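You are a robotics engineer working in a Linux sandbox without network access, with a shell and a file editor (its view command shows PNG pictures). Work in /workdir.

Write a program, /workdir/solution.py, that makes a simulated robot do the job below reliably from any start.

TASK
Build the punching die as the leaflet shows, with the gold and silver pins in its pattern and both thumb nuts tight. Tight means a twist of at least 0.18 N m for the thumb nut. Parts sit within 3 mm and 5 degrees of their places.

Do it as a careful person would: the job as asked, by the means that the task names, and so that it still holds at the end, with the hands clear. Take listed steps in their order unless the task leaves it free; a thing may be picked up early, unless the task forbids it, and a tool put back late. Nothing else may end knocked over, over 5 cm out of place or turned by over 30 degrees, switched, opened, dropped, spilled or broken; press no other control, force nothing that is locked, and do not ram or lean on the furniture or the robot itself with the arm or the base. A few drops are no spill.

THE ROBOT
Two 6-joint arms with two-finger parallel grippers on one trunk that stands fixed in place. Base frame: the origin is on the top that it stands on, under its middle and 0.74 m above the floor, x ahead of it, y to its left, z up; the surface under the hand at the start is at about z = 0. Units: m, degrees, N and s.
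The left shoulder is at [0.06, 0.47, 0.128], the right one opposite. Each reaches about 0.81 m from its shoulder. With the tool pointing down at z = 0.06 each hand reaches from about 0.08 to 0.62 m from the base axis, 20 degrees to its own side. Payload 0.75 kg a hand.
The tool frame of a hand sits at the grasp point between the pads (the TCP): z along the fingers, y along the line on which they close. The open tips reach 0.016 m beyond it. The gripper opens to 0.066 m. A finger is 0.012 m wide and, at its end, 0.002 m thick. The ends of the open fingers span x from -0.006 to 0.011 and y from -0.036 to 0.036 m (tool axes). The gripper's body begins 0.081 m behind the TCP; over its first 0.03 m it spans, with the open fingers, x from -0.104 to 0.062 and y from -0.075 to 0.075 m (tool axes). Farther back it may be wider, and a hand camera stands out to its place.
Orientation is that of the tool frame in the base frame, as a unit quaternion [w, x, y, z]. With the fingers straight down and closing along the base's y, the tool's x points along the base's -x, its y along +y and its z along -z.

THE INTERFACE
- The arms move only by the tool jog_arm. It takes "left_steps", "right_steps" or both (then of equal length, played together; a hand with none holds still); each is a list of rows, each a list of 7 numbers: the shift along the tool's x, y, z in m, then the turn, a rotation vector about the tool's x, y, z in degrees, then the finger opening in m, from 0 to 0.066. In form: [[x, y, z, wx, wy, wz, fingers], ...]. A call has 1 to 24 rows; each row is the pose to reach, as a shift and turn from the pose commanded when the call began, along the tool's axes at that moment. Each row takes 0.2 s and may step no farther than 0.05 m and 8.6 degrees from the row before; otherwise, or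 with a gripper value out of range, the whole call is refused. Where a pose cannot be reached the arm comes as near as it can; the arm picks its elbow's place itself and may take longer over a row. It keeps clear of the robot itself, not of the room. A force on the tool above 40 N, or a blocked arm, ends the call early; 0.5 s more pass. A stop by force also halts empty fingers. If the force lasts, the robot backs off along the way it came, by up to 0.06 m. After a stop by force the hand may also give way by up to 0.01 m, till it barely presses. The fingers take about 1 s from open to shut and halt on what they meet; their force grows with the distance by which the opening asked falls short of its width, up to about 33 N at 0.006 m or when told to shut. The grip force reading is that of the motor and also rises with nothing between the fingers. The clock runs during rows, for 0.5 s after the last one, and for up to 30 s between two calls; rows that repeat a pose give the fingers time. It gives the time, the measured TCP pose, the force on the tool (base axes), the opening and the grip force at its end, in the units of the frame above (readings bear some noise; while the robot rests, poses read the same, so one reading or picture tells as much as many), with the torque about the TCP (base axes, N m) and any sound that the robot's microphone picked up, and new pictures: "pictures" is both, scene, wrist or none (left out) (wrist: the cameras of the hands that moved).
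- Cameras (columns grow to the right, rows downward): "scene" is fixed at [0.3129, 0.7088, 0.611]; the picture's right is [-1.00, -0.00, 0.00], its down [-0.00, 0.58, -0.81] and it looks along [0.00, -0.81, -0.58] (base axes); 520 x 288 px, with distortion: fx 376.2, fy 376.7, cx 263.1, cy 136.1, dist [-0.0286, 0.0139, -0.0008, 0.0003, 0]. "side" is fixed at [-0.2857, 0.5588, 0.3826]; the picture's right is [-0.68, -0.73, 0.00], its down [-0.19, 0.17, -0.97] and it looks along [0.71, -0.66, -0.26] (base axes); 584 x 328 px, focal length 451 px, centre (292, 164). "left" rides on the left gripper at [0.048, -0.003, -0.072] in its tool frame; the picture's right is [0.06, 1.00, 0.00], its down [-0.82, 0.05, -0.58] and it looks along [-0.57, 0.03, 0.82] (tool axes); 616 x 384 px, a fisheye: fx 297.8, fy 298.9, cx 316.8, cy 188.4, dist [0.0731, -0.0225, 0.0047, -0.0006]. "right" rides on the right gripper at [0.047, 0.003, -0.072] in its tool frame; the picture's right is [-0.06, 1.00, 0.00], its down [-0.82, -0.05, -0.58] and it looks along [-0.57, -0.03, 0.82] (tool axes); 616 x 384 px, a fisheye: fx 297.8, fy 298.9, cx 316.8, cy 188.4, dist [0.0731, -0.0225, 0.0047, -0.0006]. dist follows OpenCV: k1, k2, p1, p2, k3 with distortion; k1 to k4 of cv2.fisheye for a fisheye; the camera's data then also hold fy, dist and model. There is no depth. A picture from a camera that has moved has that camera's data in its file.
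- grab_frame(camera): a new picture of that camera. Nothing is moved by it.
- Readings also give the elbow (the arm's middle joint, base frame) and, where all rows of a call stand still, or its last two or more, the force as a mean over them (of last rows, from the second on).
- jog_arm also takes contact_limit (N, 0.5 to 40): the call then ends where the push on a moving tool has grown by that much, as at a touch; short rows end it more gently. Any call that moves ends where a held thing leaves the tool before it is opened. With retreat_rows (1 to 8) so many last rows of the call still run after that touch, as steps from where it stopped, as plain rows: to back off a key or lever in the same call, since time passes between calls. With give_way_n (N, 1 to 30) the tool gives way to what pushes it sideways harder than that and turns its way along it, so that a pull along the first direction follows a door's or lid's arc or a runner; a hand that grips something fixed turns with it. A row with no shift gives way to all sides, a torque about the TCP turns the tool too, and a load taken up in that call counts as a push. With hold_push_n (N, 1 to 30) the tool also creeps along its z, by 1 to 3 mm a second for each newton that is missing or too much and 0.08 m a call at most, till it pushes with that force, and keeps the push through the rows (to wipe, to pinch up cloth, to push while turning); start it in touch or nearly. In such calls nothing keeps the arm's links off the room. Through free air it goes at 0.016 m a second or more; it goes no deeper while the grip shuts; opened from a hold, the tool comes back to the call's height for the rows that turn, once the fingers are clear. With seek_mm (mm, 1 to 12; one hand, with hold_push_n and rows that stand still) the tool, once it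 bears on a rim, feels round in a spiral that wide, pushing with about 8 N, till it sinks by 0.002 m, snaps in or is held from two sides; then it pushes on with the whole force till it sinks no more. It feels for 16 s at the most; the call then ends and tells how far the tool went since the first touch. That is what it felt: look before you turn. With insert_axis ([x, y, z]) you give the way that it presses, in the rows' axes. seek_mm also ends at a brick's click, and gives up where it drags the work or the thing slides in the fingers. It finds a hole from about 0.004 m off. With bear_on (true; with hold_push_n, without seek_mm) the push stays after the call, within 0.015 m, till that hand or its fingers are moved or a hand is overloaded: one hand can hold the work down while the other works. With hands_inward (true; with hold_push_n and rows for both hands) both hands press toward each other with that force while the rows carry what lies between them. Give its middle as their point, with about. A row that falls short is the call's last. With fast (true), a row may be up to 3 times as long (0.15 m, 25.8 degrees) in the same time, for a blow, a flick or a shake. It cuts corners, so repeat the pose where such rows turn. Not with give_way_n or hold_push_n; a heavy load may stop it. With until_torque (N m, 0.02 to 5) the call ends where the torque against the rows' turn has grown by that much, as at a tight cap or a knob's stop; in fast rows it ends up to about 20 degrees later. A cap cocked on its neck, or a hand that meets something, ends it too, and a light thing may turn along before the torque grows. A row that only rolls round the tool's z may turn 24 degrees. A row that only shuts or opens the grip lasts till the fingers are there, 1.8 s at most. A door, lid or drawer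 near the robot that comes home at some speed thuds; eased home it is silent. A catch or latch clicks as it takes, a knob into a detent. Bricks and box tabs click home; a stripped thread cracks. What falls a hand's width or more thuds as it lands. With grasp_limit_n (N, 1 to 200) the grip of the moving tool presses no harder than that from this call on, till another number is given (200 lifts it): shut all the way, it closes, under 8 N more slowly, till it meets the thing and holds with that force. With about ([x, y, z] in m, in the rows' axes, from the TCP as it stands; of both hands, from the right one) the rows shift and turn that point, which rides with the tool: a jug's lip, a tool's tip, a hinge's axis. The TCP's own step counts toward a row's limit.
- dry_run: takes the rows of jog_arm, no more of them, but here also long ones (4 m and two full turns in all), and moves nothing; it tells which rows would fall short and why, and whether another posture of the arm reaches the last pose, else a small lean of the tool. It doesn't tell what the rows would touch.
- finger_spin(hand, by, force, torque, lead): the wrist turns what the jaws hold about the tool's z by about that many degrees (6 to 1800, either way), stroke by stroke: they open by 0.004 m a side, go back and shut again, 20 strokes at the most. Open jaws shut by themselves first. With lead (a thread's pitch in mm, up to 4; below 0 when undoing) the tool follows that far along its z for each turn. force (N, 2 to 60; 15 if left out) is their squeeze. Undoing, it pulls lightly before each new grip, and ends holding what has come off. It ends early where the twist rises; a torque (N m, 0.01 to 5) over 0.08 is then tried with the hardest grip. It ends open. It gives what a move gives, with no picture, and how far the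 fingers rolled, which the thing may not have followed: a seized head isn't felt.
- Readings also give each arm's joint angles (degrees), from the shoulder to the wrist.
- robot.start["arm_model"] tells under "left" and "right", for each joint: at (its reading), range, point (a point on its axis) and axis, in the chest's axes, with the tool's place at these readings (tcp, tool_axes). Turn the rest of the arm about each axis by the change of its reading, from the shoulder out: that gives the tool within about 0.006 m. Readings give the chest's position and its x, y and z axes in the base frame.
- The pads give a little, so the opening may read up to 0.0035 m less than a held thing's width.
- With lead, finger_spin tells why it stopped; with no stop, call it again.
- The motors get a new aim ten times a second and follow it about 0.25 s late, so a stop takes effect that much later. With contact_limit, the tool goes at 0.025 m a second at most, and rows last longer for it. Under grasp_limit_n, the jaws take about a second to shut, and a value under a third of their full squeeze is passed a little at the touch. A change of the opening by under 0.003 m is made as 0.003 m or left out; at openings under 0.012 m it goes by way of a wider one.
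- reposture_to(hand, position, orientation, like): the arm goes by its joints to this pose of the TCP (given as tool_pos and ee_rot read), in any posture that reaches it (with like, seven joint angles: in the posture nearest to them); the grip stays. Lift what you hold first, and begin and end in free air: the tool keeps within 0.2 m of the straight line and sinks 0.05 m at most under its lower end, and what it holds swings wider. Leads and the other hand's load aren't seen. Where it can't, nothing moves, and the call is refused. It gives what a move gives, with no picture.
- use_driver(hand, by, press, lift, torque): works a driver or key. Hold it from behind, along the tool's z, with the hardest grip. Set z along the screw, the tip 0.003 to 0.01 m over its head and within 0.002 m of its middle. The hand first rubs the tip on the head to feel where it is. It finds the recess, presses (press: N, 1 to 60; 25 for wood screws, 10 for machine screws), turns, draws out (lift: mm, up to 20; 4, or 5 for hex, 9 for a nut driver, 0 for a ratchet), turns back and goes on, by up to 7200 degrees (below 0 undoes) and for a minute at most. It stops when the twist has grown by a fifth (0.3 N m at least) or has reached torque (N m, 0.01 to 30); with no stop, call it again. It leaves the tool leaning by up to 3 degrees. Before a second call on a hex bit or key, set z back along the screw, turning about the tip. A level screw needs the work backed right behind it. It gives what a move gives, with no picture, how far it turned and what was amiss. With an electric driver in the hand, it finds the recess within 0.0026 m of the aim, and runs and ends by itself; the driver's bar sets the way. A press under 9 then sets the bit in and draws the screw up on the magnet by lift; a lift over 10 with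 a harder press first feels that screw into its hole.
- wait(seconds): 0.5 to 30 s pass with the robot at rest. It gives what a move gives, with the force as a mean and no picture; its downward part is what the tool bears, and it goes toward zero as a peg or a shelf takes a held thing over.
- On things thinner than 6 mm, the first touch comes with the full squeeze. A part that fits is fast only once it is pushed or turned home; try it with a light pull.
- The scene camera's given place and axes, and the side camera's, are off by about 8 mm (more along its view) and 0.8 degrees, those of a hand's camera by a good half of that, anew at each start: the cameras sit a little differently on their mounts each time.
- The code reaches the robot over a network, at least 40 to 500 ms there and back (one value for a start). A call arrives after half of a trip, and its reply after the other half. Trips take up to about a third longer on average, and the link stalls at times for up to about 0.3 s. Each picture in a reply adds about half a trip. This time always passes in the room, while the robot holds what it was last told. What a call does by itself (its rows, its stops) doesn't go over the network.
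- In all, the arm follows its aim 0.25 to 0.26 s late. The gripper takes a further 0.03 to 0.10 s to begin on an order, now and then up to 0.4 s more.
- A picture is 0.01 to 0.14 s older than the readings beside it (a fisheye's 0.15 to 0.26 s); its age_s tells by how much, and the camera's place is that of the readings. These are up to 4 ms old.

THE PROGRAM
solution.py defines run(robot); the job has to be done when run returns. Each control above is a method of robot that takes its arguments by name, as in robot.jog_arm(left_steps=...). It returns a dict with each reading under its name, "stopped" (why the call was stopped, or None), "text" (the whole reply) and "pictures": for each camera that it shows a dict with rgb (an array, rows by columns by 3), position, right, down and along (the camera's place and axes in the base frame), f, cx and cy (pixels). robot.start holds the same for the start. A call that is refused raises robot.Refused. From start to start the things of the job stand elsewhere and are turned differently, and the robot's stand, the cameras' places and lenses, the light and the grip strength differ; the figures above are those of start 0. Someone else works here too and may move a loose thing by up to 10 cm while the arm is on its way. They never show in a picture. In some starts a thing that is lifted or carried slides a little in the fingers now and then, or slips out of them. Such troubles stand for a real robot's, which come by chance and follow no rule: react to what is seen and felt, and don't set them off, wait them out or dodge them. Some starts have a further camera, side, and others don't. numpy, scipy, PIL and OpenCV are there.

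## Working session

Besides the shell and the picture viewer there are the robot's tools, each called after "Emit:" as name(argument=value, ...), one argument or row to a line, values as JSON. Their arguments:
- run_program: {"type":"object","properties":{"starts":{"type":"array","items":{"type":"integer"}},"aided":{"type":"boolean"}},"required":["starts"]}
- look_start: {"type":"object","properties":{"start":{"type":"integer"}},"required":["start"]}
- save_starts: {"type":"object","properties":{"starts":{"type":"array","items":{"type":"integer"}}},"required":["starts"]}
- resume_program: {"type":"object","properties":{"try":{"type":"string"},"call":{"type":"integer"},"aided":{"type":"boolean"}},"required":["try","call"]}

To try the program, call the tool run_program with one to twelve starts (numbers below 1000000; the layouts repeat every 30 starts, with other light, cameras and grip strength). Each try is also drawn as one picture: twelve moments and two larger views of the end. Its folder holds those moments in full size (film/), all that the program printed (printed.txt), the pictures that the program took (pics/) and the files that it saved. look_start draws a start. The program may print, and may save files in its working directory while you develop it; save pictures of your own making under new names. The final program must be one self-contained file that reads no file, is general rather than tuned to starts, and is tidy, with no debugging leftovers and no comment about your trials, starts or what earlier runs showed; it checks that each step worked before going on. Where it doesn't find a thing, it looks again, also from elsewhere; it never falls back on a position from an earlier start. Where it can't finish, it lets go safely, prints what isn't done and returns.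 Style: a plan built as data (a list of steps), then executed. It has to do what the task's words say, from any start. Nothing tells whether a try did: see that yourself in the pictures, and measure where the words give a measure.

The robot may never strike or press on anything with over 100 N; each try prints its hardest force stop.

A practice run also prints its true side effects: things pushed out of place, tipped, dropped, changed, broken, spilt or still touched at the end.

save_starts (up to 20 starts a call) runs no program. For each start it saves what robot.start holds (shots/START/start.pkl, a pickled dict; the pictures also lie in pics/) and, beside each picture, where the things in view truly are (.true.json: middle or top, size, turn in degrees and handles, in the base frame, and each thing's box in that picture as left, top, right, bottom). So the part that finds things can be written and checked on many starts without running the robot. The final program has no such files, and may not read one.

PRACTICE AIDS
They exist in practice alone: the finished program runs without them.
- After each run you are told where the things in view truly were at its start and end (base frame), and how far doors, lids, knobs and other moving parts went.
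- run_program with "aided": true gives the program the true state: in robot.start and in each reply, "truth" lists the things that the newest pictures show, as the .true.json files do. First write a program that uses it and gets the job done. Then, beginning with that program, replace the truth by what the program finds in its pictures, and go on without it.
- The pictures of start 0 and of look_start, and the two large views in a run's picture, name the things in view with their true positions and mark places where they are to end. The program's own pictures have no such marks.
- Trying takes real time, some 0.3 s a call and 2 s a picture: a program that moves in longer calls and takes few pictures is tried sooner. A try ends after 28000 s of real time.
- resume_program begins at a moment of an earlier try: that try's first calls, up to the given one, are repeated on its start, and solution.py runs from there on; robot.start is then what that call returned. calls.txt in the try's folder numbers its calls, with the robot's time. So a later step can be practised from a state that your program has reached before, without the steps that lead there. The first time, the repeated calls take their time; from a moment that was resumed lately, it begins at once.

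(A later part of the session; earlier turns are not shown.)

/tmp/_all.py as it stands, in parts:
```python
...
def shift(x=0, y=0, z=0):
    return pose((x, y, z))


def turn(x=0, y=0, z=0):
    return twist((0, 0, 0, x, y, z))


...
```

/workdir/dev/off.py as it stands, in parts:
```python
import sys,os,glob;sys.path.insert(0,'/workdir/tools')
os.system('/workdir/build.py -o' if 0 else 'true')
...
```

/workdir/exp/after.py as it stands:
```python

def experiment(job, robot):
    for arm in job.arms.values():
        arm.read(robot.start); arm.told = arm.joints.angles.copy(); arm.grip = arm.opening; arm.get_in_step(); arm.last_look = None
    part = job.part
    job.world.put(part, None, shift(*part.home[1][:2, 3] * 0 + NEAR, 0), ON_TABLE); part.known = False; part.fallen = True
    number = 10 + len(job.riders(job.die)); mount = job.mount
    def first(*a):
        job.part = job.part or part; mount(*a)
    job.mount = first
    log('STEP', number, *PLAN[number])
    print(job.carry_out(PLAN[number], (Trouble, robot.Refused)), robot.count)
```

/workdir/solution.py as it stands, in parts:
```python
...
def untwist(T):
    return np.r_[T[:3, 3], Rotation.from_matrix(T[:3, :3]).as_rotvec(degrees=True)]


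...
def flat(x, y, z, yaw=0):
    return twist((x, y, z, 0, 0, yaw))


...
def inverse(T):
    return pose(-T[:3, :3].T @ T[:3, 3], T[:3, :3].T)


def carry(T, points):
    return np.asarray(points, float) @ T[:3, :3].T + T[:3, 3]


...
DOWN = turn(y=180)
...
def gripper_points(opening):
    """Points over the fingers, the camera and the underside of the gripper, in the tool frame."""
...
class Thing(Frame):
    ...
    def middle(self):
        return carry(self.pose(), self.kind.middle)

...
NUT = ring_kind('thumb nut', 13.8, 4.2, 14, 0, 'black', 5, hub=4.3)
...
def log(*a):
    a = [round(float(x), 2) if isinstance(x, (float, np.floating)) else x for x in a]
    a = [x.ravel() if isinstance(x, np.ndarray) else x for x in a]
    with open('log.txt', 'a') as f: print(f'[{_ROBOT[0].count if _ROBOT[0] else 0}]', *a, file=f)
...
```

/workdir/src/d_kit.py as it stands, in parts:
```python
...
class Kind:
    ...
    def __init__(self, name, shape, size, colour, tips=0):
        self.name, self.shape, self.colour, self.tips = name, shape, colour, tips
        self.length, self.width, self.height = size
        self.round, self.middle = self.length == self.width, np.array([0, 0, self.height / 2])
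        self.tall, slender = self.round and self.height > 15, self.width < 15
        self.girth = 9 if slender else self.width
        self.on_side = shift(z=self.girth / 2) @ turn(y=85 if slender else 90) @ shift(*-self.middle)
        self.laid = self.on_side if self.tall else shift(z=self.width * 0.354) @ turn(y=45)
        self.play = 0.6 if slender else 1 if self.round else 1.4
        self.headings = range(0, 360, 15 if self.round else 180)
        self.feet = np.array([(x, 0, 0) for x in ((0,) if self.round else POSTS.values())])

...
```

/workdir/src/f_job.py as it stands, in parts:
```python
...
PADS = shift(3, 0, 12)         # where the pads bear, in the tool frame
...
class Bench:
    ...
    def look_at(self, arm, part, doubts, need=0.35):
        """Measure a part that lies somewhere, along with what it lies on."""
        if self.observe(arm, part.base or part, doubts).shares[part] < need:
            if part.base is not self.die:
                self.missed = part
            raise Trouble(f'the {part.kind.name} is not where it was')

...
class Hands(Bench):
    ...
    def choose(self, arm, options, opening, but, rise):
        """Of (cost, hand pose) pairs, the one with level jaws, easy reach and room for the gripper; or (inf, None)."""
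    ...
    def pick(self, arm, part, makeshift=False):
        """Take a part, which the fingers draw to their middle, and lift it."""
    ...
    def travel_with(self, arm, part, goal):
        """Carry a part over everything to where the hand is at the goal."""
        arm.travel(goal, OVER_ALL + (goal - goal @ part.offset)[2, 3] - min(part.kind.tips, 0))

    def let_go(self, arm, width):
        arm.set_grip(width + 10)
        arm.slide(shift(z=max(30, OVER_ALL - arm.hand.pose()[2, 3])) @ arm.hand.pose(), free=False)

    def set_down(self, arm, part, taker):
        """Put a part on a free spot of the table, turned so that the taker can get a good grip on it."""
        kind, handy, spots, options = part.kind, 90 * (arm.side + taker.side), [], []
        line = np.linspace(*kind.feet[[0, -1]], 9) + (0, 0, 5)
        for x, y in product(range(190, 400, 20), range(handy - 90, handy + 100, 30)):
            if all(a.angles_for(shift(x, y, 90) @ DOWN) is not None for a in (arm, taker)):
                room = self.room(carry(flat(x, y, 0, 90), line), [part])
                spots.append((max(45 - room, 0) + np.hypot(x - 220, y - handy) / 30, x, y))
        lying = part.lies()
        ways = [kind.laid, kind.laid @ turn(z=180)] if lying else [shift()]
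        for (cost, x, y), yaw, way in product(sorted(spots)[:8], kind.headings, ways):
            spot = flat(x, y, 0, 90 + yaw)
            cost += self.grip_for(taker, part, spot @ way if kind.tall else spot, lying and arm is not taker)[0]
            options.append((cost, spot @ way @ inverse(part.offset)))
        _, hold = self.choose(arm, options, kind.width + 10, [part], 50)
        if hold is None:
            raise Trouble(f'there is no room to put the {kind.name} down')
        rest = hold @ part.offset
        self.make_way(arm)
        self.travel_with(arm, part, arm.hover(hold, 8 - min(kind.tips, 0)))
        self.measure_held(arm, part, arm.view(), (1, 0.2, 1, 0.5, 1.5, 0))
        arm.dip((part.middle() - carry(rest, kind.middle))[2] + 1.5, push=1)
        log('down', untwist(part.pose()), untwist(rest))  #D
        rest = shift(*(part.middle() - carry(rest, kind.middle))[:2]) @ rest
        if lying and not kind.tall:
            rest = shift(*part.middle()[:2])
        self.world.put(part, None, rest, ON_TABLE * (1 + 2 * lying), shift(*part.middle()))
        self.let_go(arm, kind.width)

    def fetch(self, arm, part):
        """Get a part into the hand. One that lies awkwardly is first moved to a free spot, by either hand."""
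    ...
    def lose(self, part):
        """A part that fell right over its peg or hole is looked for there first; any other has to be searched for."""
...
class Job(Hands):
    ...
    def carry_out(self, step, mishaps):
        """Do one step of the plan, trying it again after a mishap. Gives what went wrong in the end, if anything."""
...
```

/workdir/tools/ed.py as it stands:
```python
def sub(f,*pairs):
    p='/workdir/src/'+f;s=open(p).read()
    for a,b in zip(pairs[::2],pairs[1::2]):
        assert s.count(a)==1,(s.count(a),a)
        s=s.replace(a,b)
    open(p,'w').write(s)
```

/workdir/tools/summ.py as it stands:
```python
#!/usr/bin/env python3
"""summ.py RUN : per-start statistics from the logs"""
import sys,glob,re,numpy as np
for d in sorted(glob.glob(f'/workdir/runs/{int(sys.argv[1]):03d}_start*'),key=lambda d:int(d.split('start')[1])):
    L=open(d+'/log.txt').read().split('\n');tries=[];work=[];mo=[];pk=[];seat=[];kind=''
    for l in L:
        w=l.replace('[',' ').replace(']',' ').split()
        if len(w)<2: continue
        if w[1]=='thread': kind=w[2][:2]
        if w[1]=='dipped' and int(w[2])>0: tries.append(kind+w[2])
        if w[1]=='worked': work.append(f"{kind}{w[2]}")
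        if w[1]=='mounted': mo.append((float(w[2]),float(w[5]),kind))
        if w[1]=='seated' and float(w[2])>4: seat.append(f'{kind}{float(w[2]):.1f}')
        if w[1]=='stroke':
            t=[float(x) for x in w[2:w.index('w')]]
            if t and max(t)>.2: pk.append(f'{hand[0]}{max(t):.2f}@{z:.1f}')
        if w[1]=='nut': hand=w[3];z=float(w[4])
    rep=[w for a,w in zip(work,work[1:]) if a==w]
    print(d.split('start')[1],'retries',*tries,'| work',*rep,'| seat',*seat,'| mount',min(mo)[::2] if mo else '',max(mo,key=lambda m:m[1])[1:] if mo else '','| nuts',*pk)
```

```bash
cd /workdir && sed 's/for n,step in .*/for n,step in [(9,10),(9,11),(3,11),(19,10),(11,25),(12,26),(13,25),(14,26)]:/' dev/drylie.py > dev/dryedge.py && timeout 550 python3 dev/dryedge.py 2>&1 | cut -c1-220; sed -n 60,113p src/a_geom.py
```

```text
9 spacer left [465. -75.] ok ['189.88 120.41  '] [' 1 [-70 16 112 -0 52  5] 24', ' 0 [-57 25 93  0 62 -7] 26'] 8.0s
9 spacer left [430. -36.] there is no room to put the spacer down['fetch', 'set_down'] [] [' makeshift 83 [-52 54 43 -5 69 -69] 4'] 7.1s
9 spacer left [198. 101.] ok [' 389.77  150.27'] [' 1 [-44 29 90 -0 61 31] 10', ' 0 [-57 25 93  0 62 -7] 26'] 8.2s
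9 spacer right [469.  90.] ok [' 269.63 -210.32'] [' 0 [ 51 10 121 -0 49  6] 7', ' 0 [ 56 17 106  0 57  1] 45'] 7.9s
9 spacer right [ 340. -154.] ok [' 189.85 -150.42'] [' 0 [ 68 11 119  0 50 -7] 8', ' 0 [ 56 17 106 -0 57  1] 45'] 8.2s
9 spacer right [201.  11.] ok [' 189.66 -120.42'] [' 2 [ 70 16 112 -0 52 -5] 17', ' 0 [ 56 17 106 -0 57  1] 45'] 9.0s
3 spacer right [208.  57.] ok [' 189.85 -210.47'] [' 0 [ 63  3 131 -0 46  3] 11', ' 0 [ 50 18 105 -0 58  3] 45'] 8.1s
3 spacer right [233. 128.] ok [' 209.77 -180.43'] [' 0 [ 63  8 123  0 48  3] 10', ' 0 [ 50 18 105 -0 58  3] 45'] 8.0s
3 spacer right [ 245. -167.] ok [' 189.85 -210.47'] [' 0 [ 63  3 131  0 46  3] 11', ' 0 [ 50 18 105 -0 58  3] 45'] 8.1s
19 spacer left [440. 151.] ok ['209.41 210.36  '] [' 0 [-60  5 128 -0 47 -0] 21', ' 0 [-57 23 96 -0 61  1] 34'] 8.8s
19 spacer left [ 269. -197.] ok [' 209.81   -0.29'] [' makeshift 4 [-73 35 79  0 66  2] 18', ' 0 [-57 23 96  0 61  1] 34'] 11.9s
19 spacer left [197.  69.] ok ['209.43 210.36  '] [' 0 [-60  5 128 -0 47 -0] 21', ' 0 [-57 23 96 -0 61  1] 34'] 9.3s
11 thumb nut left [ 431. -175.] ok ['209.78 -60.38  '] [' makeshift 6 [-74 46 59 -0 76  1] 11', ' 0 [-57 16 91  0 73 -1] 11'] 13.6s
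11 thumb nut left [238. -50.] ok ['209.78 -60.38  '] [' makeshift 6 [-74 46 59 -0 76  1] 11', ' 0 [-57 16 91  0 73 -1] 11'] 12.9s
11 thumb nut left [192. -95.] there is no room to put the thumb nut down['fetch', 'set_down'] [] [' makeshift 86 [-73 44 62 -12 63 -40] 1'] 7.2s
12 thumb nut right [221.  53.] ok [' 209.52 -180.38'] [' 0 [ 63  8 122 -0 49  3] 11', ' 0 [54 13 95 -0 71 7] 11'] 8.3s
12 thumb nut right [ 479. -103.] there is no room to put the thumb nut down['fetch', 'set_down'] [] [' makeshift 91 [ 31 48 59 30 76 114] 0'] 7.4s
12 thumb nut right [211. -97.] ok [' 209.54 -180.35'] [' 0 [ 64  8 123  0 49  4] 11', ' 0 [54 13 95 -0 71 7] 11'] 7.9s
13 thumb nut left [ 222. -119.] ok ['209.72 210.48  '] [' 0 [-60  3 130 -0 47 -0] 52', ' 0 [-58 24 80 -0 77 -1] 11'] 8.1s
13 thumb nut left [410.  39.] ok ['229.52 180.35  '] [' 0 [-60 10 120  0 50 -0] 19', ' 0 [-58 24 80  0 77 -1] 11'] 8.2s
13 thumb nut left [390.   0.] ok ['229.52 180.35  '] [' 0 [-60 10 120 -0 50 -0] 19', ' 0 [-58 24 80  0 77 -1] 11'] 8.3s
14 thumb nut right [244. -43.] the left hand cannot get at the thumb nut['fetch', 'pick', 'close_in'] [] [] 0.2s
14 thumb nut right [248. 195.] ok ['189.82   0.35  '] [' makeshift 6 [75 33 83 -0 65 -0] 14', ' 0 [ 54 10 100  0 70 -2] 11'] 13.8s
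14 thumb nut right [ 452. -193.] ok [' 209.52 -180.38'] [' 0 [ 63  8 122  0 49  3] 11', ' 0 [ 54 10 100  0 70 -2] 11'] 8.1s
    return np.asarray(points, float) @ T[:3, :3].T + T[:3, 3]


def adjoint(T):
    """Matrix that takes a twist of frame T to the same motion in T's parent frame."""
    A = np.zeros((6, 6))
    A[:3, :3] = A[3:, 3:] = T[:3, :3]
    A[:3, 3:] = np.cross(T[:3, 3], T[:3, :3].T).T * DEG
    return A


def between(start, end, part):
    axes = (start @ twist(untwist(inverse(start) @ end) * part))[:3, :3]
    return pose(start[:3, 3] + (end[:3, 3] - start[:3, 3]) * part, axes)


DOWN = turn(y=180)


# ---------------------------------------------------------------- the arm's links

UPPER_ARM, FOREARM, WRIST_TO_TOOL = np.array([59.55, 0, 300]), 300, 200
LINKS = ((shift(), 2), (shift(), 1), (shift(*UPPER_ARM) @ turn(y=-90), 1),
         (shift(x=FOREARM), 0), (shift(), 1), (shift(), 0))
FLANGE = shift(x=WRIST_TO_TOOL) @ turn(y=90)
JOINT_RANGE = np.array([[-75.5, -100, 18, -170, 8, -168], [75.5, 68, 172, 170, 122, 168]])
EASY_RANGE = np.array([[-68, -90, 50, -140, 38, -140], [68, 60, 155, 140, 108, 140]])


def chain(shoulder, angles):
    """The tool's pose, and the twist that each joint gives it per degree."""
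    T, twists = shift(*shoulder), []
    for (link, axis), angle in zip(LINKS, angles):
        T = T @ link @ turn(*np.eye(3)[axis] * angle)
        twists.append(np.r_[np.cross(T[:3, 3], T[:3, axis]) * DEG, T[:3, axis]])
    return T @ FLANGE, np.array(twists).T


def joint_angles(shoulder, T):
    """Angles, elbow up, that put the tool at T; None beyond the arm's length."""
    wrist = T[:3, 3] - T[:3, 2] * WRIST_TO_TOOL - shoulder
    upper, span = np.linalg.norm(UPPER_ARM), np.linalg.norm(wrist)
    if not 100 < span < upper + FOREARM:
        return None
    bend = np.arccos((span ** 2 - upper ** 2 - FOREARM ** 2) / (2 * upper * FOREARM)) / DEG
    rise = np.arccos((span ** 2 + upper ** 2 - FOREARM ** 2) / (2 * upper * span)) / DEG
    crank = np.arctan2(UPPER_ARM[0], UPPER_ARM[2]) / DEG
    yaw = np.arctan2(wrist[1], wrist[0]) / DEG
    lift = np.arccos(wrist[2] / span) / DEG - rise - crank
    forearm = turn(z=yaw) @ turn(y=lift + bend + crank - 90)
    rest = (inverse(forearm) @ T @ inverse(FLANGE))[:3, :3]
    return np.r_[yaw, lift, bend + crank, Rotation.from_matrix(rest).as_euler('XYX', degrees=True)]
```

```bash
cd /workdir && python3 - <<'E'
import sys;sys.path.insert(0,'/workdir/tools')
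from ed import sub
sub('d_kit.py','shift(z=self.width * 0.354) @ turn(y=45)','turn(y=60) @ shift(-self.width / 2)')
E
timeout 550 python3 dev/dryedge.py 2>&1 | cut -c1-200
```

```text
9 spacer left [465. -75.] ok ['215.82 118.77  '] [' 0 [-67 17 110 -0 53 23] 11', ' 0 [-57 25 93  0 62 -7] 26'] 9.8s
9 spacer left [430. -36.] ok [' 214.17   94.82'] [' 0 [-68 21 104 -0 55  7] 11', ' 0 [-57 25 93  0 62 -7] 26'] 10.2s
9 spacer left [198. 101.] ok ['212.96  84.9   '] [' 0 [-68 22 102 -0 56 -8] 8', ' 0 [-57 25 93 -0 62 -7] 26'] 10.3s
9 spacer right [469.  90.] ok [' 254.07 -205.93'] [' 0 [ 54  9 123  0 48 -6] 9', ' 0 [ 56 17 106 -0 57  1] 45'] 9.6s
9 spacer right [ 340. -154.] ok [' 214.99 -207.25'] [' 1 [ 60  5 128  0 47 -60] 14', ' 0 [ 56 17 106 -0 57  1] 45'] 9.9s
9 spacer right [201.  11.] ok [' 255.66 -211.94'] [' 2 [ 53  8 123  0 48 -22] 7', ' 0 [ 56 17 106 -0 57  1] 45'] 10.2s
3 spacer right [208.  57.] ok [' 231.43 -174.34'] [' 0 [ 60 11 120 -0 49 15] 8', ' 0 [ 50 18 105  0 58  3] 45'] 8.5s
3 spacer right [233. 128.] ok [' 232.88 -174.98'] [' 0 [ 60 11 120 -0 49 15] 8', ' 0 [ 50 18 105  0 58  3] 45'] 8.1s
3 spacer right [ 245. -167.] ok [' 231.43 -174.34'] [' 0 [ 60 11 120 -0 49 15] 8', ' 0 [ 50 18 105  0 58  3] 45'] 8.4s
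19 spacer left [440. 151.] ok ['212.86 235.    '] [' 0 [-57  1 133  0 46  3] 19', ' 0 [-57 23 96  0 61  1] 34'] 9.1s
19 spacer left [ 269. -197.] ok [' 216.11   -0.3 '] [' makeshift 3 [-72 36 78  0 66  3] 13', ' 0 [-57 23 96  0 61  1] 34'] 13.4s
19 spacer left [197.  69.] ok ['191.25 186.5   '] [' 0 [-65  7 125 -0 48 -5] 10', ' 0 [-57 23 96 -0 61  1] 34'] 9.6s
11 thumb nut left [ 431. -175.] ok ['209.81 -67.28  '] [' makeshift 6 [-74 47 56 -0 77  1] 11', ' 0 [-57 16 91  0 73 -1] 11'] 14.5s
11 thumb nut left [238. -50.] ok ['208.12  53.02  '] [' makeshift 2 [-70 25 96 -0 59 20] 8', ' 0 [-57 16 91  0 73 -1] 11'] 14.5s
11 thumb nut left [192. -95.] ok ['354.51 175.29  '] [' 0 [-45 21 103  0 56 -0] 11', ' 0 [-57 16 91  0 73 -1] 11'] 8.6s
12 thumb nut right [221.  53.] ok [' 211.4  -187.08'] [' 0 [ 63  8 123  0 49  3] 11', ' 0 [54 13 95 -0 71 7] 11'] 8.2s
12 thumb nut right [ 479. -103.] there is no room to put the thumb nut down['fetch', 'set_down'] [] [' makeshift 91 [ 31 48 59 30 76 114] 0'] 7.9s
12 thumb nut right [211. -97.] ok [' 214.48 -185.26'] [' 0 [ 63  8 123  0 49  3] 11', ' 0 [54 13 95 -0 71 7] 11'] 8.5s
13 thumb nut left [ 222. -119.] ok ['233.18 174.46  '] [' 0 [-60  9 121 -0 50  0] 21', ' 0 [-58 24 80  0 77 -1] 11'] 8.2s
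13 thumb nut left [410.  39.] ok ['211.4  187.08  '] [' 0 [-63  8 123  0 49 -3] 27', ' 0 [-58 24 80 -0 77 -1] 11'] 8.1s
13 thumb nut left [390.   0.] ok ['211.4  187.08  '] [' 0 [-63  8 123 -0 49 -3] 27', ' 0 [-58 24 80 -0 77 -1] 11'] 7.9s
14 thumb nut right [244. -43.] the left hand cannot get at the thumb nut['fetch', 'pick', 'close_in'] [] [] 0.3s
14 thumb nut right [248. 195.] ok ['209.89 -52.79  '] [' makeshift 2 [70 25 96 0 59 -5] 13', ' 0 [ 54 10 100 -0 70 -2] 11'] 14.6s
14 thumb nut right [ 452. -193.] ok [' 211.4  -187.08'] [' 0 [ 63  8 123 -0 49  3] 11', ' 0 [ 54 10 100  0 70 -2] 11'] 8.4s
```

```bash
cd /workdir && python3 - <<'E'
import sys;sys.path.insert(0,'/workdir/tools')
from ed import sub
sub('f_job.py','rest = shift(*part.middle()[:2])','rest = shift(*carry(rest, (0, 0, -0.3 * kind.width))[:2])')
E
cat exp/after.py > exp/side.py; cat >> exp/side.py <<'E'
    job.mount = mount
    arm = job.arms['left']
    for nut, yaws in zip([t for t in job.world.things if t.kind is NUT], (range(0, 360, 15), range(7, 360, 15))):
        try:
            job.pick(arm, nut)
            for z in range(16, 70, 4):
                options = [(np.hypot(x - 210, y - 150) / 20, flat(x, y, z, yaw) @ turn(y=80) @ turn(z=s) @ shift(z=-7) @ DOWN @ inverse(PADS) ) for x in (190, 230, 370) for y in (120, 160, 190) for yaw in yaws for s in (0, 180)]
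                options = [o for o in options if carry(o[1], gripper_points(40))[:, 2].min() > 4]
                _, hold = job.choose(arm, options, 40, [nut], 50)
                if hold is not None: break
            log('SIDE', z, _, untwist(hold @ nut.offset))
            job.travel_with(arm, nut, hold)
            job.let_go(arm, NUT.width); job.lose(nut)
            job.fetchnut = lambda: job.fetch(arm, nut)
            print(job.carry_out(('fetchnut',), (Trouble, robot.Refused)), robot.count)
            log('HELD', untwist(inverse(PADS) @ nut.offset @ DOWN))
            job.set_down(arm, nut, arm); job.look_at(arm, nut, (2, 6))
        except Trouble as e:
            print(e); log(traceback.format_exc()); return
E
./build.py exp 50/265 186 exp/side.py && echo "NEAR = (255, -70)" >> solution.py
```

```text
resume 050_start265 call 115
```

Emit:
resume_program(
  try="049_start265",
  call=117,
)

```text
start 265: the program ran to its end; ended at 755 s after 208 calls; force stops 0; side effects: none; picture: runs/052_start265/film.png
truly, at the start (base frame, m): guide bar middle [0.403, -0.223, 0.019], turned 1.0 degrees; pin carrier middle [0.404, -0.331, 0.016], turned 1.0 degrees; pressure bar middle [0.403, -0.278, 0.016], turned 1.0 degrees; long punch pin middle [0.454, 0.075, 0.032], turned -109.0 degrees; short punch pin middle [0.466, 0.109, 0.03], turned -109.0 degrees; long punch pin middle [0.442, 0.041, 0.032], turned -109.0 degrees; short punch pin middle [0.43, 0.007, 0.03], turned -109.0 degrees; short punch pin middle [0.394, -0.094, 0.03], turned -109.0 degrees; long punch pin middle [0.418, -0.026, 0.032], turned -109.0 degrees; short punch pin middle [0.382, -0.128, 0.03], turned -109.0 degrees; long punch pin middle [0.406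, -0.06, 0.032], turned -109.0 degrees; brass spacer middle [0.254, 0.267, 0.021], turned -80.0 degrees; urethane buffer middle [0.313, 0.278, 0.02], turned -80.0 degrees; brass spacer middle [0.265, 0.208, 0.021], turned -80.0 degrees; urethane buffer middle [0.324, 0.219, 0.02], turned -80.0 degrees; thumb nut middle [0.372, 0.288, 0.017], turned 100.0 degrees
truly, at the end (base frame, m): guide bar middle [0.403, -0.223, 0.019], turned 1.0 degrees; pin carrier middle [0.404, -0.331, 0.016], turned 1.0 degrees; pressure bar middle [0.403, -0.278, 0.016], turned 1.0 degrees; long punch pin middle [0.43, 0.071, 0.032], turned -97.0 degrees; short punch pin middle [0.44, 0.105, 0.03], turned -93.0 degrees; long punch pin middle [0.418, 0.036, 0.032], turned -93.0 degrees; short punch pin middle [0.406, 0.002, 0.03], turned -114.0 degrees; short punch pin middle [0.373, -0.099, 0.03], turned -123.0 degrees; long punch pin middle [0.395, -0.032, 0.032], turned -125.0 degrees; short punch pin middle [0.362, -0.134, 0.03], turned -123.0 degrees; long punch pin middle [0.385, -0.066, 0.032], turned -112.0 degrees; brass spacer middle [0.297, 0.097, 0.021], turned -98.0 degrees; urethane buffer middle [0.311, 0.278, 0.02], turned -80.0 degrees; brass spacer middle [0.297, -0.147, 0.021], turned 165.0 degrees; urethane buffer middle [0.322, 0.219, 0.02], turned -79.0 degrees; thumb nut middle [0.207, 0.148, 0.007], turned -180.0 degrees
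None 176
None 212
the right hand cannot get at the thumb nut 323
there is no room to put the thumb nut down
```

```bash
cd /workdir && grep -v "aim\|step \[\| dip \|fit#" runs/052_start265/log.txt | cut -c1-170; cd runs/052_start265; ls v*.png | tr '\n' ' '; python3 - <<'E'
import cv2,glob,numpy as np,re
fs=sorted(glob.glob('v*.png'),key=lambda f:int(re.sub(r'\D','',f)));fs=[f for f in fs if int(re.sub(r'\D','',f))>186][:28]
ims=[cv2.putText(cv2.imread(f),f,(5,20),0,.8,(0,255,255),2) for f in fs]
while len(ims)%4: ims.append(ims[0]*0)
im=np.vstack([np.hstack(ims[i:i+4]) for i in range(0,len(ims),4)]);cv2.imwrite('/tmp/m1.png',cv2.resize(im,None,fx=.62,fy=.62,interpolation=cv2.INTER_AREA))
E
```

```text
[117] STEP 11 mount spacer right die -121.9 92 18
[125] found again spacer [ 237.29 -256.54   12.54    8.75   89.73  -14.07]
[125] pick spacer right makeshift 15.68 [ 50.   2. 130.  -4.  53.  66.] 11.03
[133] closed in [-1.16 -0.43 -0.11 -0.11  0.29  0.22]
[134] grip 23.8
[136]   held [ 6.   -0.05 -0.21] [-0.   -0.03 -0.25] w 23.8
[139]   held [ 6.05 -0.06 -0.23] [ 0.05 -0.01 -0.01] w 23.8
[142] down [ 191.41 -187.88   10.7   -54.73   41.69   94.34] [ 191.62 -186.06   10.87  -54.32   41.68   94.09]
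[144] pick spacer right  0.35 [ 65.   6. 127.  -2.  49. -11.] 14.24
[152] closed in [ 0.37 -0.7  -0.   -0.14 -0.24  0.05]
[153] grip 23.6
[155]   held [-0.56 -0.07  4.55] [ 0.69 -0.06 -0.14] w 23.6
[155] thread spacer right 1.07 [ 54.  19. 103.  -2.  60.   7.] 38.56
[157]   held [-0.47 -0.06  4.48] [ 0.08  0.01 -0.07] w 23.6
[167]   held [-0.46 -0.09  4.42] [ 0.01 -0.03 -0.07] w 23.6
[167] dipped 0 [ 0.22  0.03 -4.85]
[173] seated 0.6
[176] mounted 0.73 [-0.   -0.05 -0.06 -0.   -0.   -0.  ]
[176] pick thumb nut left  0.25 [-32.  11. 116.   3.  51.   3.] 22.47
[184] closed in [-0.39 -0.81 -0.51  0.1  -0.21 -0.06]
[185] grip 26.1
[187]   held [-2.69  0.02  9.58] [-0.09  0.01 -0.03] w 26.1
[187] SIDE 52 18.12 [355.46 151.59  51.77 -89.82  11.89 -85.49]
[196] found again thumb nut [388.61 170.17  -4.77  -5.34  -1.37 177.65]
[196] pick thumb nut left  3.86 [-46.  26.  96.   6.  54. -60.] 13.58
[209] closed in [ 0.01  0.48 -0.81  0.14 -0.04 -0.18]
[210] grip 26.9
[212]   held [-3.09  0.12  9.83] [ 0.08  0.11 -0.03] w 26.9
[212] HELD [  -3.09    0.12    9.83    0.3    -0.09 -164.75]
[215]   held [-3.1   0.17  9.91] [-0.01  0.05  0.08] w 26.9
[217] down [208.07 150.42  -1.1    0.44  -0.14 104.64] [210. 150.   0.   0.  -0. 105.]
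[220] pick thumb nut left  0.24 [-38.  18. 106.   2.  55.  -4.] 22.42
[229] closed in [ 0.51 -0.45  1.1   0.29  0.63  0.04]
[230] grip 26.1
[232]   held [-3.78  0.07  8.04] [-0.22  0.03  0.15] w 26.1
[232] SIDE 52 14.3 [357.69 180.64  53.11 -89.74   6.3  -79.48]
[245] found again thumb nut [487.54 112.08   3.98 -30.81   7.92 160.04]
[245] pick thumb nut left makeshift 74.58 [-39.  40.  71.  -7.  59. 135.] 1.54
[259] closed in [ 0.03  0.35 -0.36  1.1   1.16 -3.04]
[260] grip 0.0
[260] TROUBLE the fingers missed the thumb nut
[265] pick thumb nut left makeshift 142.88 [-32.  37.  81. -31.  50. 154.] 2.77
[274] closed in [ 2.3   1.37 -2.51 -0.37 -0.58  0.99]
[275] grip 0.0
[275] TROUBLE the fingers missed the thumb nut
[280] TROUBLE the right hand cannot get at the thumb nut
[289] found again thumb nut [554.51 152.41  -0.    -0.     0.     0.46]
[289] pick thumb nut left  27.29 [-35.  59.  33.   2.  86.  -4.] 35.74
[291] TROUBLE a place is beyond the reach of the left arm
[295] pick thumb nut left makeshift 9.08 [-32.  47.  59.   3.  55.  -2.] 31.93
[299] TROUBLE the thumb nut is not where it was
[307] found again thumb nut [630.04 153.09   4.28   7.11  19.56 -37.58]
[307] TROUBLE the right hand cannot get at the thumb nut
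[315] found again thumb nut [628.47 180.89   3.89   1.26  37.38  -1.95]
[315] TROUBLE the right hand cannot get at the thumb nut
[323] found again thumb nut [631.9  193.8    1.64   4.73  41.82  31.12]
[323] TROUBLE the right hand cannot get at the thumb nut
[323] HELD [ 628.9   193.8   -10.36   38.88 -133.05   -5.9 ]
[323] Traceback (most recent call last):
  File "solution.py", line 1701, in experiment
    job.set_down(arm, nut, arm); job.look_at(arm, nut, (2, 6))
    ~~~~~~~~~~~~^^^^^^^^^^^^^^^
  File "solution.py", line 1262, in set_down
    raise Trouble(f'there is no room to put the {kind.name} down')
<run_path>.Trouble: there is no room to put the thumb nut down

v119.png v121.png v123.png v125.png v127.png v129.png v133.png v136.png v139.png v146.png v148.png v152.png v155.png v157.png v159.png v167.png v176.png v179.png v181.png v184.png v187.png v194.png v196.png v198.png v200.png v209.png v212.png v215.png v220.png v222.png v224.png v229.png v232.png v239.png v241.png v243.png v245.png v248.png v250.png v259.png v267.png v269.png v274.png v287.png v289.png v291.png v297.png v299.png v305.png v307.png v313.png v315.png v321.png v323.png 
```

View /tmp/m1.png

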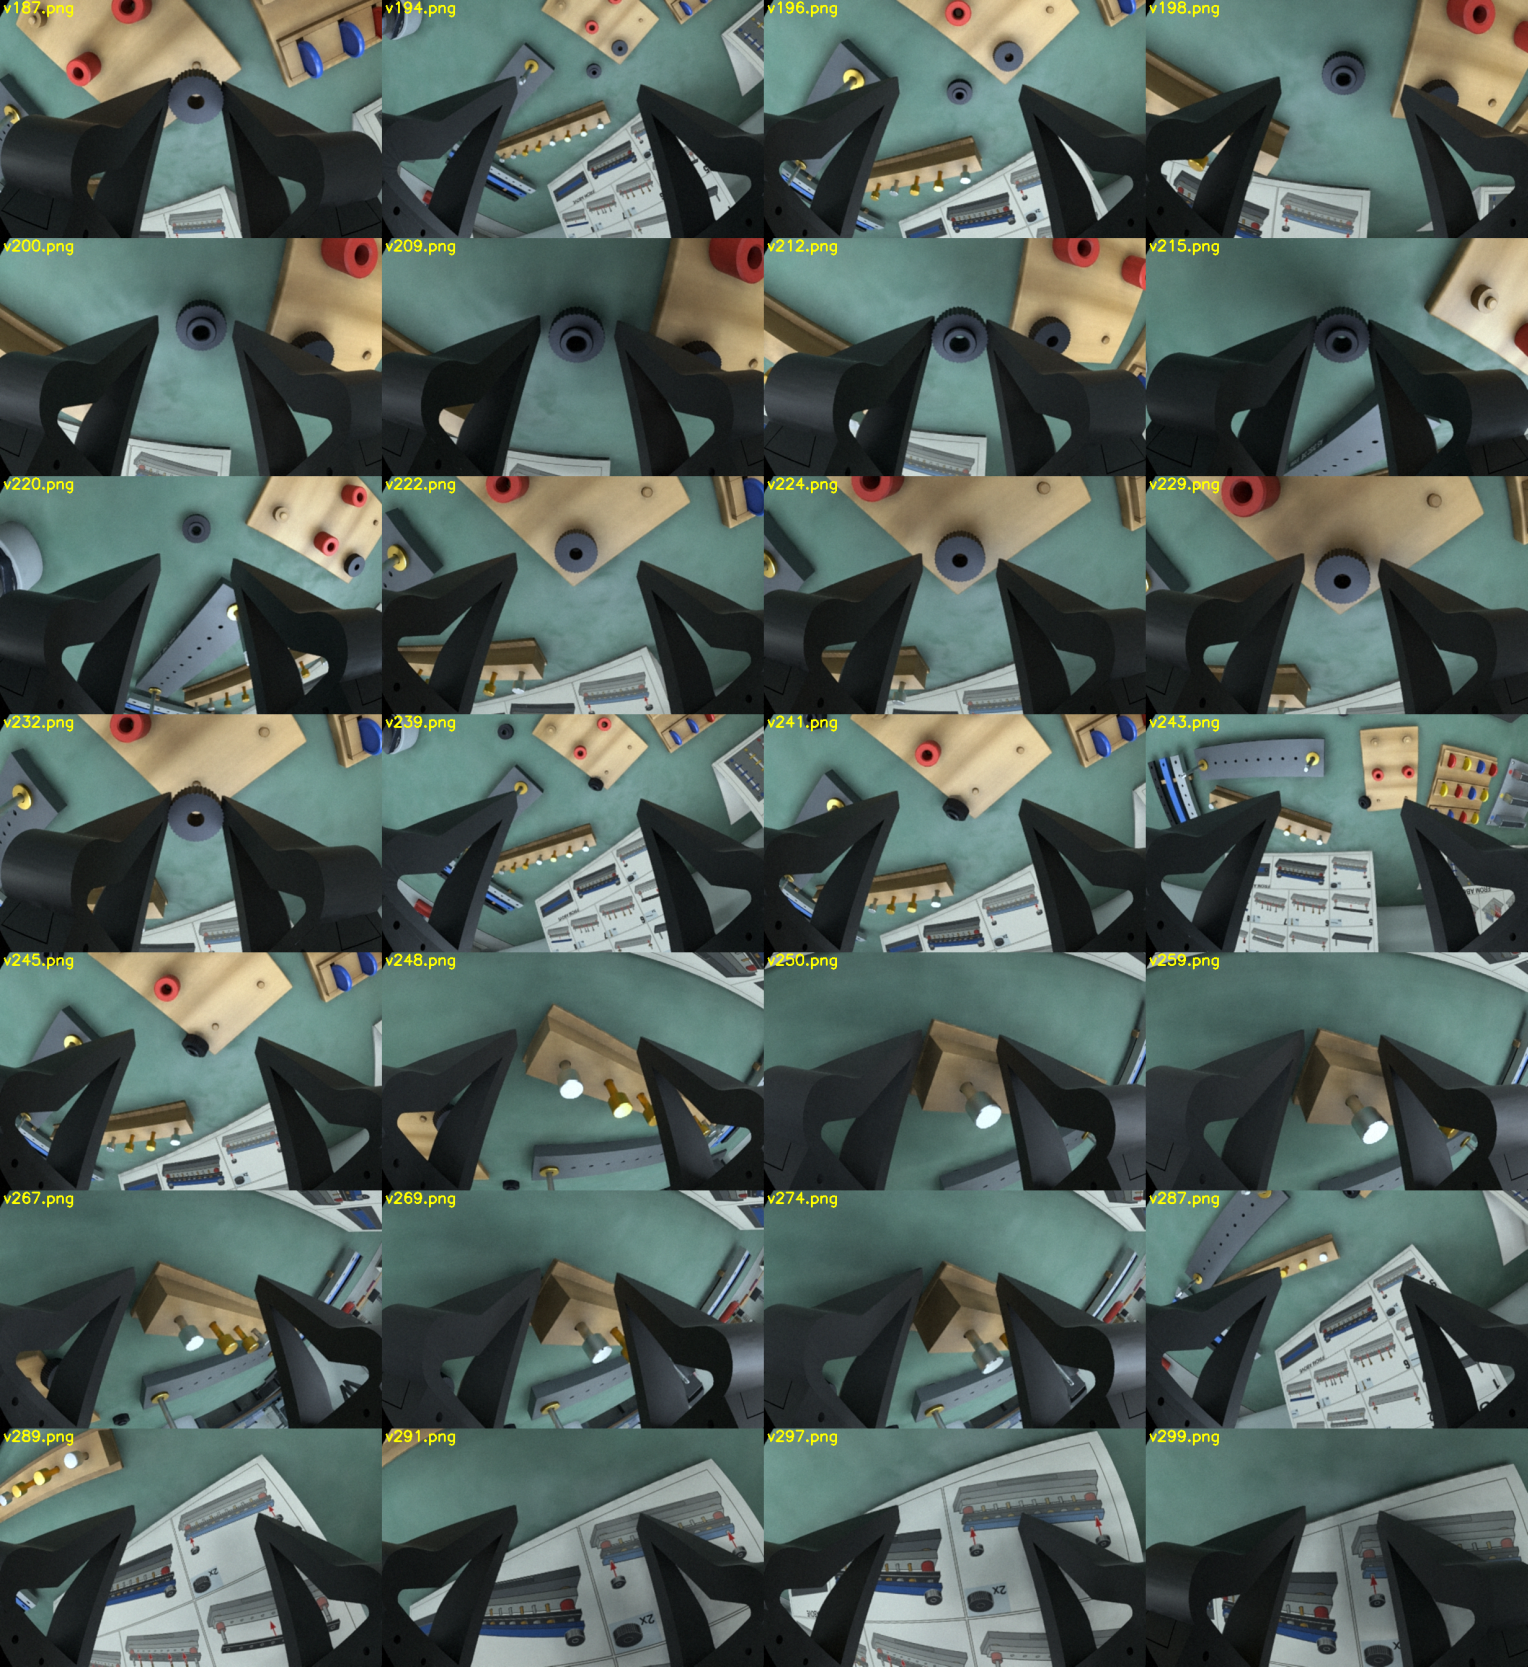

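```bash
cd /workdir; python3 tools/summ.py 047 | cut -c1-260; python3 tools/summ.py 048 | cut -c1-260; cat tools/lint.py
```

```text
238 retries | work pr81 | seat | mount (0.59, 'go') (1.69, 'go') | nuts l0.32@82.1 r0.32@82.5 l0.26@82.2
239 retries | work | seat | mount (0.58, 'bu') (1.51, 'go') | nuts l0.33@82.5 r0.32@81.9 l0.38@82.3
240 retries | work | seat | mount (0.53, 'bu') (1.87, 'go') | nuts l0.30@81.6 r0.33@82.2 l0.40@81.7
241 retries | work | seat | mount (0.67, 'bu') (2.0, 'go') | nuts l0.32@82.6 r0.31@82.6 l0.27@82.8
242 retries | work | seat | mount (0.65, 'bu') (0.86, 'go') | nuts l0.33@82.0 r0.35@82.7 l0.30@82.5
243 retries | work | seat | mount (0.62, 'bu') (0.85, 'si') | nuts l0.30@82.1 r0.31@82.5 l0.32@82.0
244 retries | work | seat go4.2 | mount (0.58, 'si') (1.73, 'si') | nuts l0.32@82.1 r0.31@83.6 l0.27@81.7
245 retries | work | seat | mount (0.61, 'si') (1.99, 'si') | nuts l0.31@82.1 r0.30@82.9 l0.35@81.9
246 retries | work | seat | mount (0.6, 'go') (2.22, 'si') | nuts l0.31@82.4 r0.33@82.7 l0.37@82.4
247 retries | work | seat | mount (0.62, 'si') (1.69, 'go') | nuts l0.30@82.3 r0.35@83.4 l0.28@82.2
248 retries | work | seat | mount (0.67, 'go') (1.65, 'go') | nuts l0.30@81.9 r0.32@82.8 l0.29@81.7
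249 retries | work | seat | mount (0.62, 'bu') (1.46, 'go') | nuts l0.31@82.4 r0.32@82.4 l0.30@82.0
250 retries | work | seat | mount (0.5, 'bu') (1.55, 'si') | nuts l0.34@82.3 r0.33@81.9 l0.32@81.4 r0.34@82.2
251 retries | work | seat | mount (0.6, 'go') (1.23, 'si') | nuts l0.32@82.2 r0.31@81.7 l0.29@81.8 l0.39@81.8 r0.31@82.2
252 retries si1 | work | seat | mount (0.57, 'si') (1.33, 'go') | nuts l0.32@82.1 r0.34@82.0 l0.45@82.5 r0.31@82.1
253 retries | work | seat | mount (0.68, 'bu') (1.63, 'sp') | nuts l0.33@81.8 r0.30@82.1 l0.36@82.0 r0.33@82.6
254 retries | work | seat | mount (0.63, 'si') (1.38, 'si') | nuts l0.32@82.2 r0.32@82.0 l0.37@82.1 r0.32@82.7
255 retries | work | seat si4.3 | mount (0.63, 'sp') (1.98, 'si') | nuts l0.31@82.5 r0.30@82.1 l0.31@81.8 r0.38@82.0
256 retries | work | seat | mount (0.66, 'go') (1.89, 'go') | nuts l0.30@82.2 r0.30@82.4 l0.40@82.2 r0.30@82.9
257 retries si1 pr1 | work | seat | mount (0.73, 'go') (0.93, 'si') | nuts l0.34@82.3 r0.31@82.5 l0.38@82.0 r0.24@82.1 r0.35@82.1
258 retries | work | seat | mount (0.52, 'bu') (1.63, 'go') | nuts l0.33@81.8 r0.34@81.7 l0.31@81.7 r0.31@82.3
259 retries | work | seat | mount (0.67, 'si') (1.91, 'si') | nuts l0.31@81.2 r0.34@82.8 l0.39@81.0 r0.38@82.4
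260 retries | work | seat | mount (0.63, 'go') (1.72, 'go') | nuts l0.33@81.8 r0.36@82.1 l0.38@81.7 r0.35@81.9
261 retries | work | seat | mount (0.69, 'bu') (1.73, 'si') | nuts l0.32@81.5 r0.33@82.2 l0.38@81.4 r0.30@82.0
import ast,sys,builtins,symtable,collections
src=open('/workdir/solution.py').read();tree=ast.parse(src)
loads=collections.Counter(n.id for n in ast.walk(tree) if isinstance(n,ast.Name) and isinstance(n.ctx,ast.Load))
attrs=collections.Counter(n.attr for n in ast.walk(tree) if isinstance(n,ast.Attribute) and isinstance(n.ctx,ast.Load))
strs={n.value for n in ast.walk(tree) if isinstance(n,ast.Constant) and isinstance(n.value,str)}
top=symtable.symtable(src,'s','exec');G={s.get_name() for s in top.get_symbols() if s.is_assigned() or s.is_imported()}
print('unused globals',[g for g in G if not loads[g]])
for c in tree.body:
    if isinstance(c,ast.ClassDef):
        print(c.name,'unused methods',[f.name for f in c.body if isinstance(f,ast.FunctionDef) and not attrs[f.name] and f.name not in strs and f.name!='__init__'])
print('attrs stored never loaded',{n.attr for n in ast.walk(tree) if isinstance(n,ast.Attribute) and isinstance(n.ctx,ast.Store) and not attrs[n.attr]})
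def walk(t):
    for s in t.get_symbols():
        if s.is_global() and s.is_referenced() and s.get_name() not in G and not hasattr(builtins,s.get_name()): print('UNDEFINED',t.get_name(),s.get_name())
    for c in t.get_children(): walk(c)
walk(top)
for f in ast.walk(tree):
    if isinstance(f,ast.FunctionDef):
        st={n.id for n in ast.walk(f) if isinstance(n,ast.Name) and isinstance(n.ctx,ast.Store)}|{a.arg for a in f.args.args}
        ld={n.id for n in ast.walk(f) if isinstance(n,ast.Name) and isinstance(n.ctx,ast.Load)}
        if st-ld-{'_','self'}: print('unused local',f.name,st-ld-{'_','self'})
```

```bash
cd /workdir && (timeout 500 python3 dev/drylie.py 2>&1 | cut -c1-110 > /tmp/dl.txt &) ; timeout 400 python3 dev/dry.py 0 5 11 17 25 2>&1 | cut -c1-120; sleep 100; cat /tmp/dl.txt; ./build.py final && python3 tools/lint.py && awk 'length>120' solution.py | wc -l; grep -n "#D\|log(\|snap(\|_TRUE" solution.py; diff final_v47.py solution.py
```

```text
0 ok 726 203 1338 [(6.4, 'thread pressure bar '), (8.3, 'pick thumb nut right')] ['209.88   0.35  -', '209.89   0.35  -'
5 ok 729 203 1354 [(6.5, 'thread pressure bar '), (8.4, 'thread silver pin le')] ['209.88   0.35  -', '209.89   0.35  -'
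11 ok 725 203 1331 [(6.4, 'thread pressure bar '), (8.1, 'pick thumb nut right')] ['209.89   0.36  -', '209.89   0.35  -
17 ok 727 202 1331 [(6.4, 'thread pressure bar '), (8.9, 'thread silver pin le')] ['209.9    0.36  -', '209.9    0.36  -
25 ok 726 203 1333 [(6.4, 'thread pressure bar '), (8.4, 'thread silver pin le')] ['209.89   0.35  -', '209.88   0.35  -
9 buffer left [465. -75.] ok ['187.16  80.72  '] [' 29 [-54 12 134 -87 33 127] 8', ' 4 [-41 42 71 -34 98 -47] 
9 buffer left [430. -36.] ok ['187.23  80.72  '] [' 29 [-54 12 134 -87 33 127] 8', ' 4 [-41 42 71 -34 98 -47] 
9 buffer left [198. 101.] ok ['207.26 110.77  '] [' 26 [-47 10 136 -83 37 129] 9', ' 4 [-41 42 71 -34 98 -47] 
9 gold pin left [469.  90.] ok ['203.19  96.02  '] [' 23 [-46  8 136 -73 35 121] 9', ' 4 [-45 13 116 -64 37 -8
9 gold pin left [201.  11.] ok ['203.19  96.02  '] [' 23 [-46  8 136 -73 35 121] 9', ' 4 [-45 13 116 -64 37 -8
9 gold pin left [208.  57.] ok ['197.05  98.56  '] [' 25 [-43 13 128 -60 46 123] 7', ' 4 [-45 13 116 -64 37 -8
3 gold pin left [ 245. -167.] ok ['189.52 295.72  '] [' 51 [ -70  22 113  13  83 -166] 15', ' 3 [-49 25 96 -56
3 gold pin left [440. 151.] ok ['223.2   65.96  '] [' 23 [-48 13 129 -70 35 116] 16', ' 3 [-49 25 96 -56 45 -8
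3 gold pin left [252.  56.] ok ['176.91 248.86  '] [' 24 [-17  0 148 -50 54 142] 22', ' 3 [-49 25 96 -56 45 -8
19 silver pin left [197.  69.] ok ['167.16 174.43  '] [' 24 [-42 21 114 -34 72 142] 10', ' 22 [-48 29 90 -53 5
19 silver pin left [430. 154.] ok ['167.16 174.43  '] [' 24 [-42 21 114 -34 72 142] 10', ' 22 [-48 29 90 -53 5
19 silver pin left [238. -50.] ok ['203.47 157.94  '] [' 23 [-37  3 145 -71 39 128] 14', ' 22 [-48 29 90 -53 5
11 buffer right [192. -95.] ok [' 207.24 -170.85'] [' 26 [ 37  5 145  79  42 -135] 33', ' 4 [38 38 79 32 96 43
11 buffer right [221.  53.] ok [' 201.08 -175.46'] [' 26 [ 37  20 120  44  69 -140] 8', ' 4 [38 38 79 32 96 43
11 buffer right [ 479. -103.] ok [' 201.08 -175.46'] [' 26 [ 37  20 120  44  69 -140] 8', ' 4 [38 38 79 32 96 
12 gold pin right [211. -97.] ok [' 203.09 -156.1 '] [' 23 [ 36  3 145  71  39 -128] 28', ' 4 [ 41  8 123 66 3
12 gold pin right [360. 136.] ok [' 215.25  -29.63', ' 203.09 -156.1 '] [' 23 [ 36  3 145  71  39 -128] 28', '
12 gold pin right [ 222. -119.] ok [' 187.73 -167.8 '] [' 24 [ 37  19 119  40  67 -138] 8', ' 4 [ 41  8 123 66
13 silver pin left [410.  39.] ok ['207.13 174.36  '] [' 24 [-38 26 107 -32 77 143] 19', ' 14 [-51 17 109 -61 
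13 silver pin left [390.   0.] ok ['203.62 158.01  '] [' 23 [-37  3 145 -71 39 128] 32', ' 14 [-51 17 109 -61 
13 silver pin left [413.  10.] ok ['207.1  174.36  '] [' 24 [-38 26 107 -32 77 143] 19', ' 14 [-51 17 109 -61 
14 silver pin right [470. -39.] the left hand cannot get at the silver pin['fetch', 'pick', 'close_in'] [] [] 
14 silver pin right [244. -43.] ok [' 173.07 -194.02'] [' 24 [ 32  9 135  48  57 -137] 9', ' 20 [44 44 63 40 9
14 silver pin right [248. 195.] ok ['203.94  22.91  ', ' 203.62 -158.01'] [' 23 [ 37  3 145  71  39 -128] 9', 
unused globals ['run']
Trouble unused methods []
Shape unused methods []
View unused methods []
Frame unused methods []
Joints unused methods []
Thing unused methods []
Marks unused methods []
World unused methods []
Kind unused methods []
Arm unused methods []
Bench unused methods []
Hands unused methods []
Job unused methods []
attrs stored never loaded set()
0
550:    red, green, blue = np.moveaxis(np.log(view.sample(pixels, cv2.blur(view.image, (2, 2))) + 6), -1, 0)
551:    tone, clipped = np.dstack([red - green, blue - green]), np.log(261) - green[..., None]
391c391
<         return self.kind.tall and lean_of(self.pose()) > 45
---
>         return self.kind.lies(self.pose())
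565a566
>     share['brass'] = np.clip((table - tone)[..., 1] * 6 - 1.5, 0, 1)
615c616,617
<     A tall thing can fall over: on_side is its pose when it lies along x, and girth its mean thickness.
---
>     A round thing can come to lie: on_side is its pose then, with its axis along x, and girth its mean thickness.
>     laid is how it is put down from there: a tall one on its side, a flat one so aslant that it tips onto its face.
624a627
>         self.laid = self.on_side if self.tall else turn(y=60) @ shift(-self.width / 2)
632a636,638
>     def lies(self, T):
>         return self.round and lean_of(T) > (45 if self.tall else 65)
> 
664c670
< SPACER = ring_kind('spacer', 12.55, 4.6, 5, 0.65, 'wood', 0.6)
---
> SPACER = ring_kind('spacer', 12.55, 4.6, 5, 0.65, 'brass', 0.6)
1001,1003c1007,1009
<         if kind.tall:
<             for T in patches(view, kind.height, kind.girth, kind.colour, 3, kind.girth / 2):
<                 yield [T @ turn(z=way) @ kind.on_side for way in ((0, 180) if kind in PINS else (0, 45, 90, 135))]
---
>         ways = (0, 180) if kind in PINS else range(0, 180 if kind.tall else 360, 45)
>         for T in patches(view, kind.height, kind.girth, kind.colour, 3, kind.girth / 2):
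>             yield [T @ turn(z=way) @ kind.on_side for way in ways]
1021c1027
<                 clear = self.room([thing.middle()], group) > kind.tall * kind.girth / 4
---
>                 clear = self.room([thing.middle()], group) > (kind.tall or thing.lies()) * kind.girth / 4
1156c1162
<         if kind.tall and lean_of(T) > 45:
---
>         if kind.lies(T):
1161c1167
<             tips = max(kind.tips, 0.6 + 5 * np.sin(lean * DEG) - T[2, 3] * (kind in BARS))
---
>             tips = max(kind.tips, 0.6 + 5 * np.sin(lean * DEG) * (lean < 45) - T[2, 3] * (kind in BARS))
1223c1229,1230
<         ways = [kind.on_side, kind.on_side @ turn(z=180)] if part.lies() else [shift()]
---
>         lying = part.lies()
>         ways = [kind.laid, kind.laid @ turn(z=180)] if lying else [shift()]
1225,1227c1232,1234
<             rest = flat(x, y, 0, 90 + yaw) @ way
<             cost += self.grip_for(taker, part, rest, part.lies() and arm is not taker)[0]
<             options.append((cost, rest @ inverse(part.offset)))
---
>             spot = flat(x, y, 0, 90 + yaw)
>             cost += self.grip_for(taker, part, spot @ way if kind.tall else spot, lying and arm is not taker)[0]
>             options.append((cost, spot @ way @ inverse(part.offset)))
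1237c1244,1246
<         self.world.put(part, None, rest, ON_TABLE * (1 + 2 * part.lies()), shift(*part.middle()))
---
>         if lying and not kind.tall:
>             rest = shift(*carry(rest, (0, 0, -0.3 * kind.width))[:2])
>         self.world.put(part, None, rest, ON_TABLE * (1 + 2 * lying), shift(*part.middle()))
```

```bash
cd /workdir && cp solution.py final_v48.py && cp -r src src_v48
```

```text
(no output)
```

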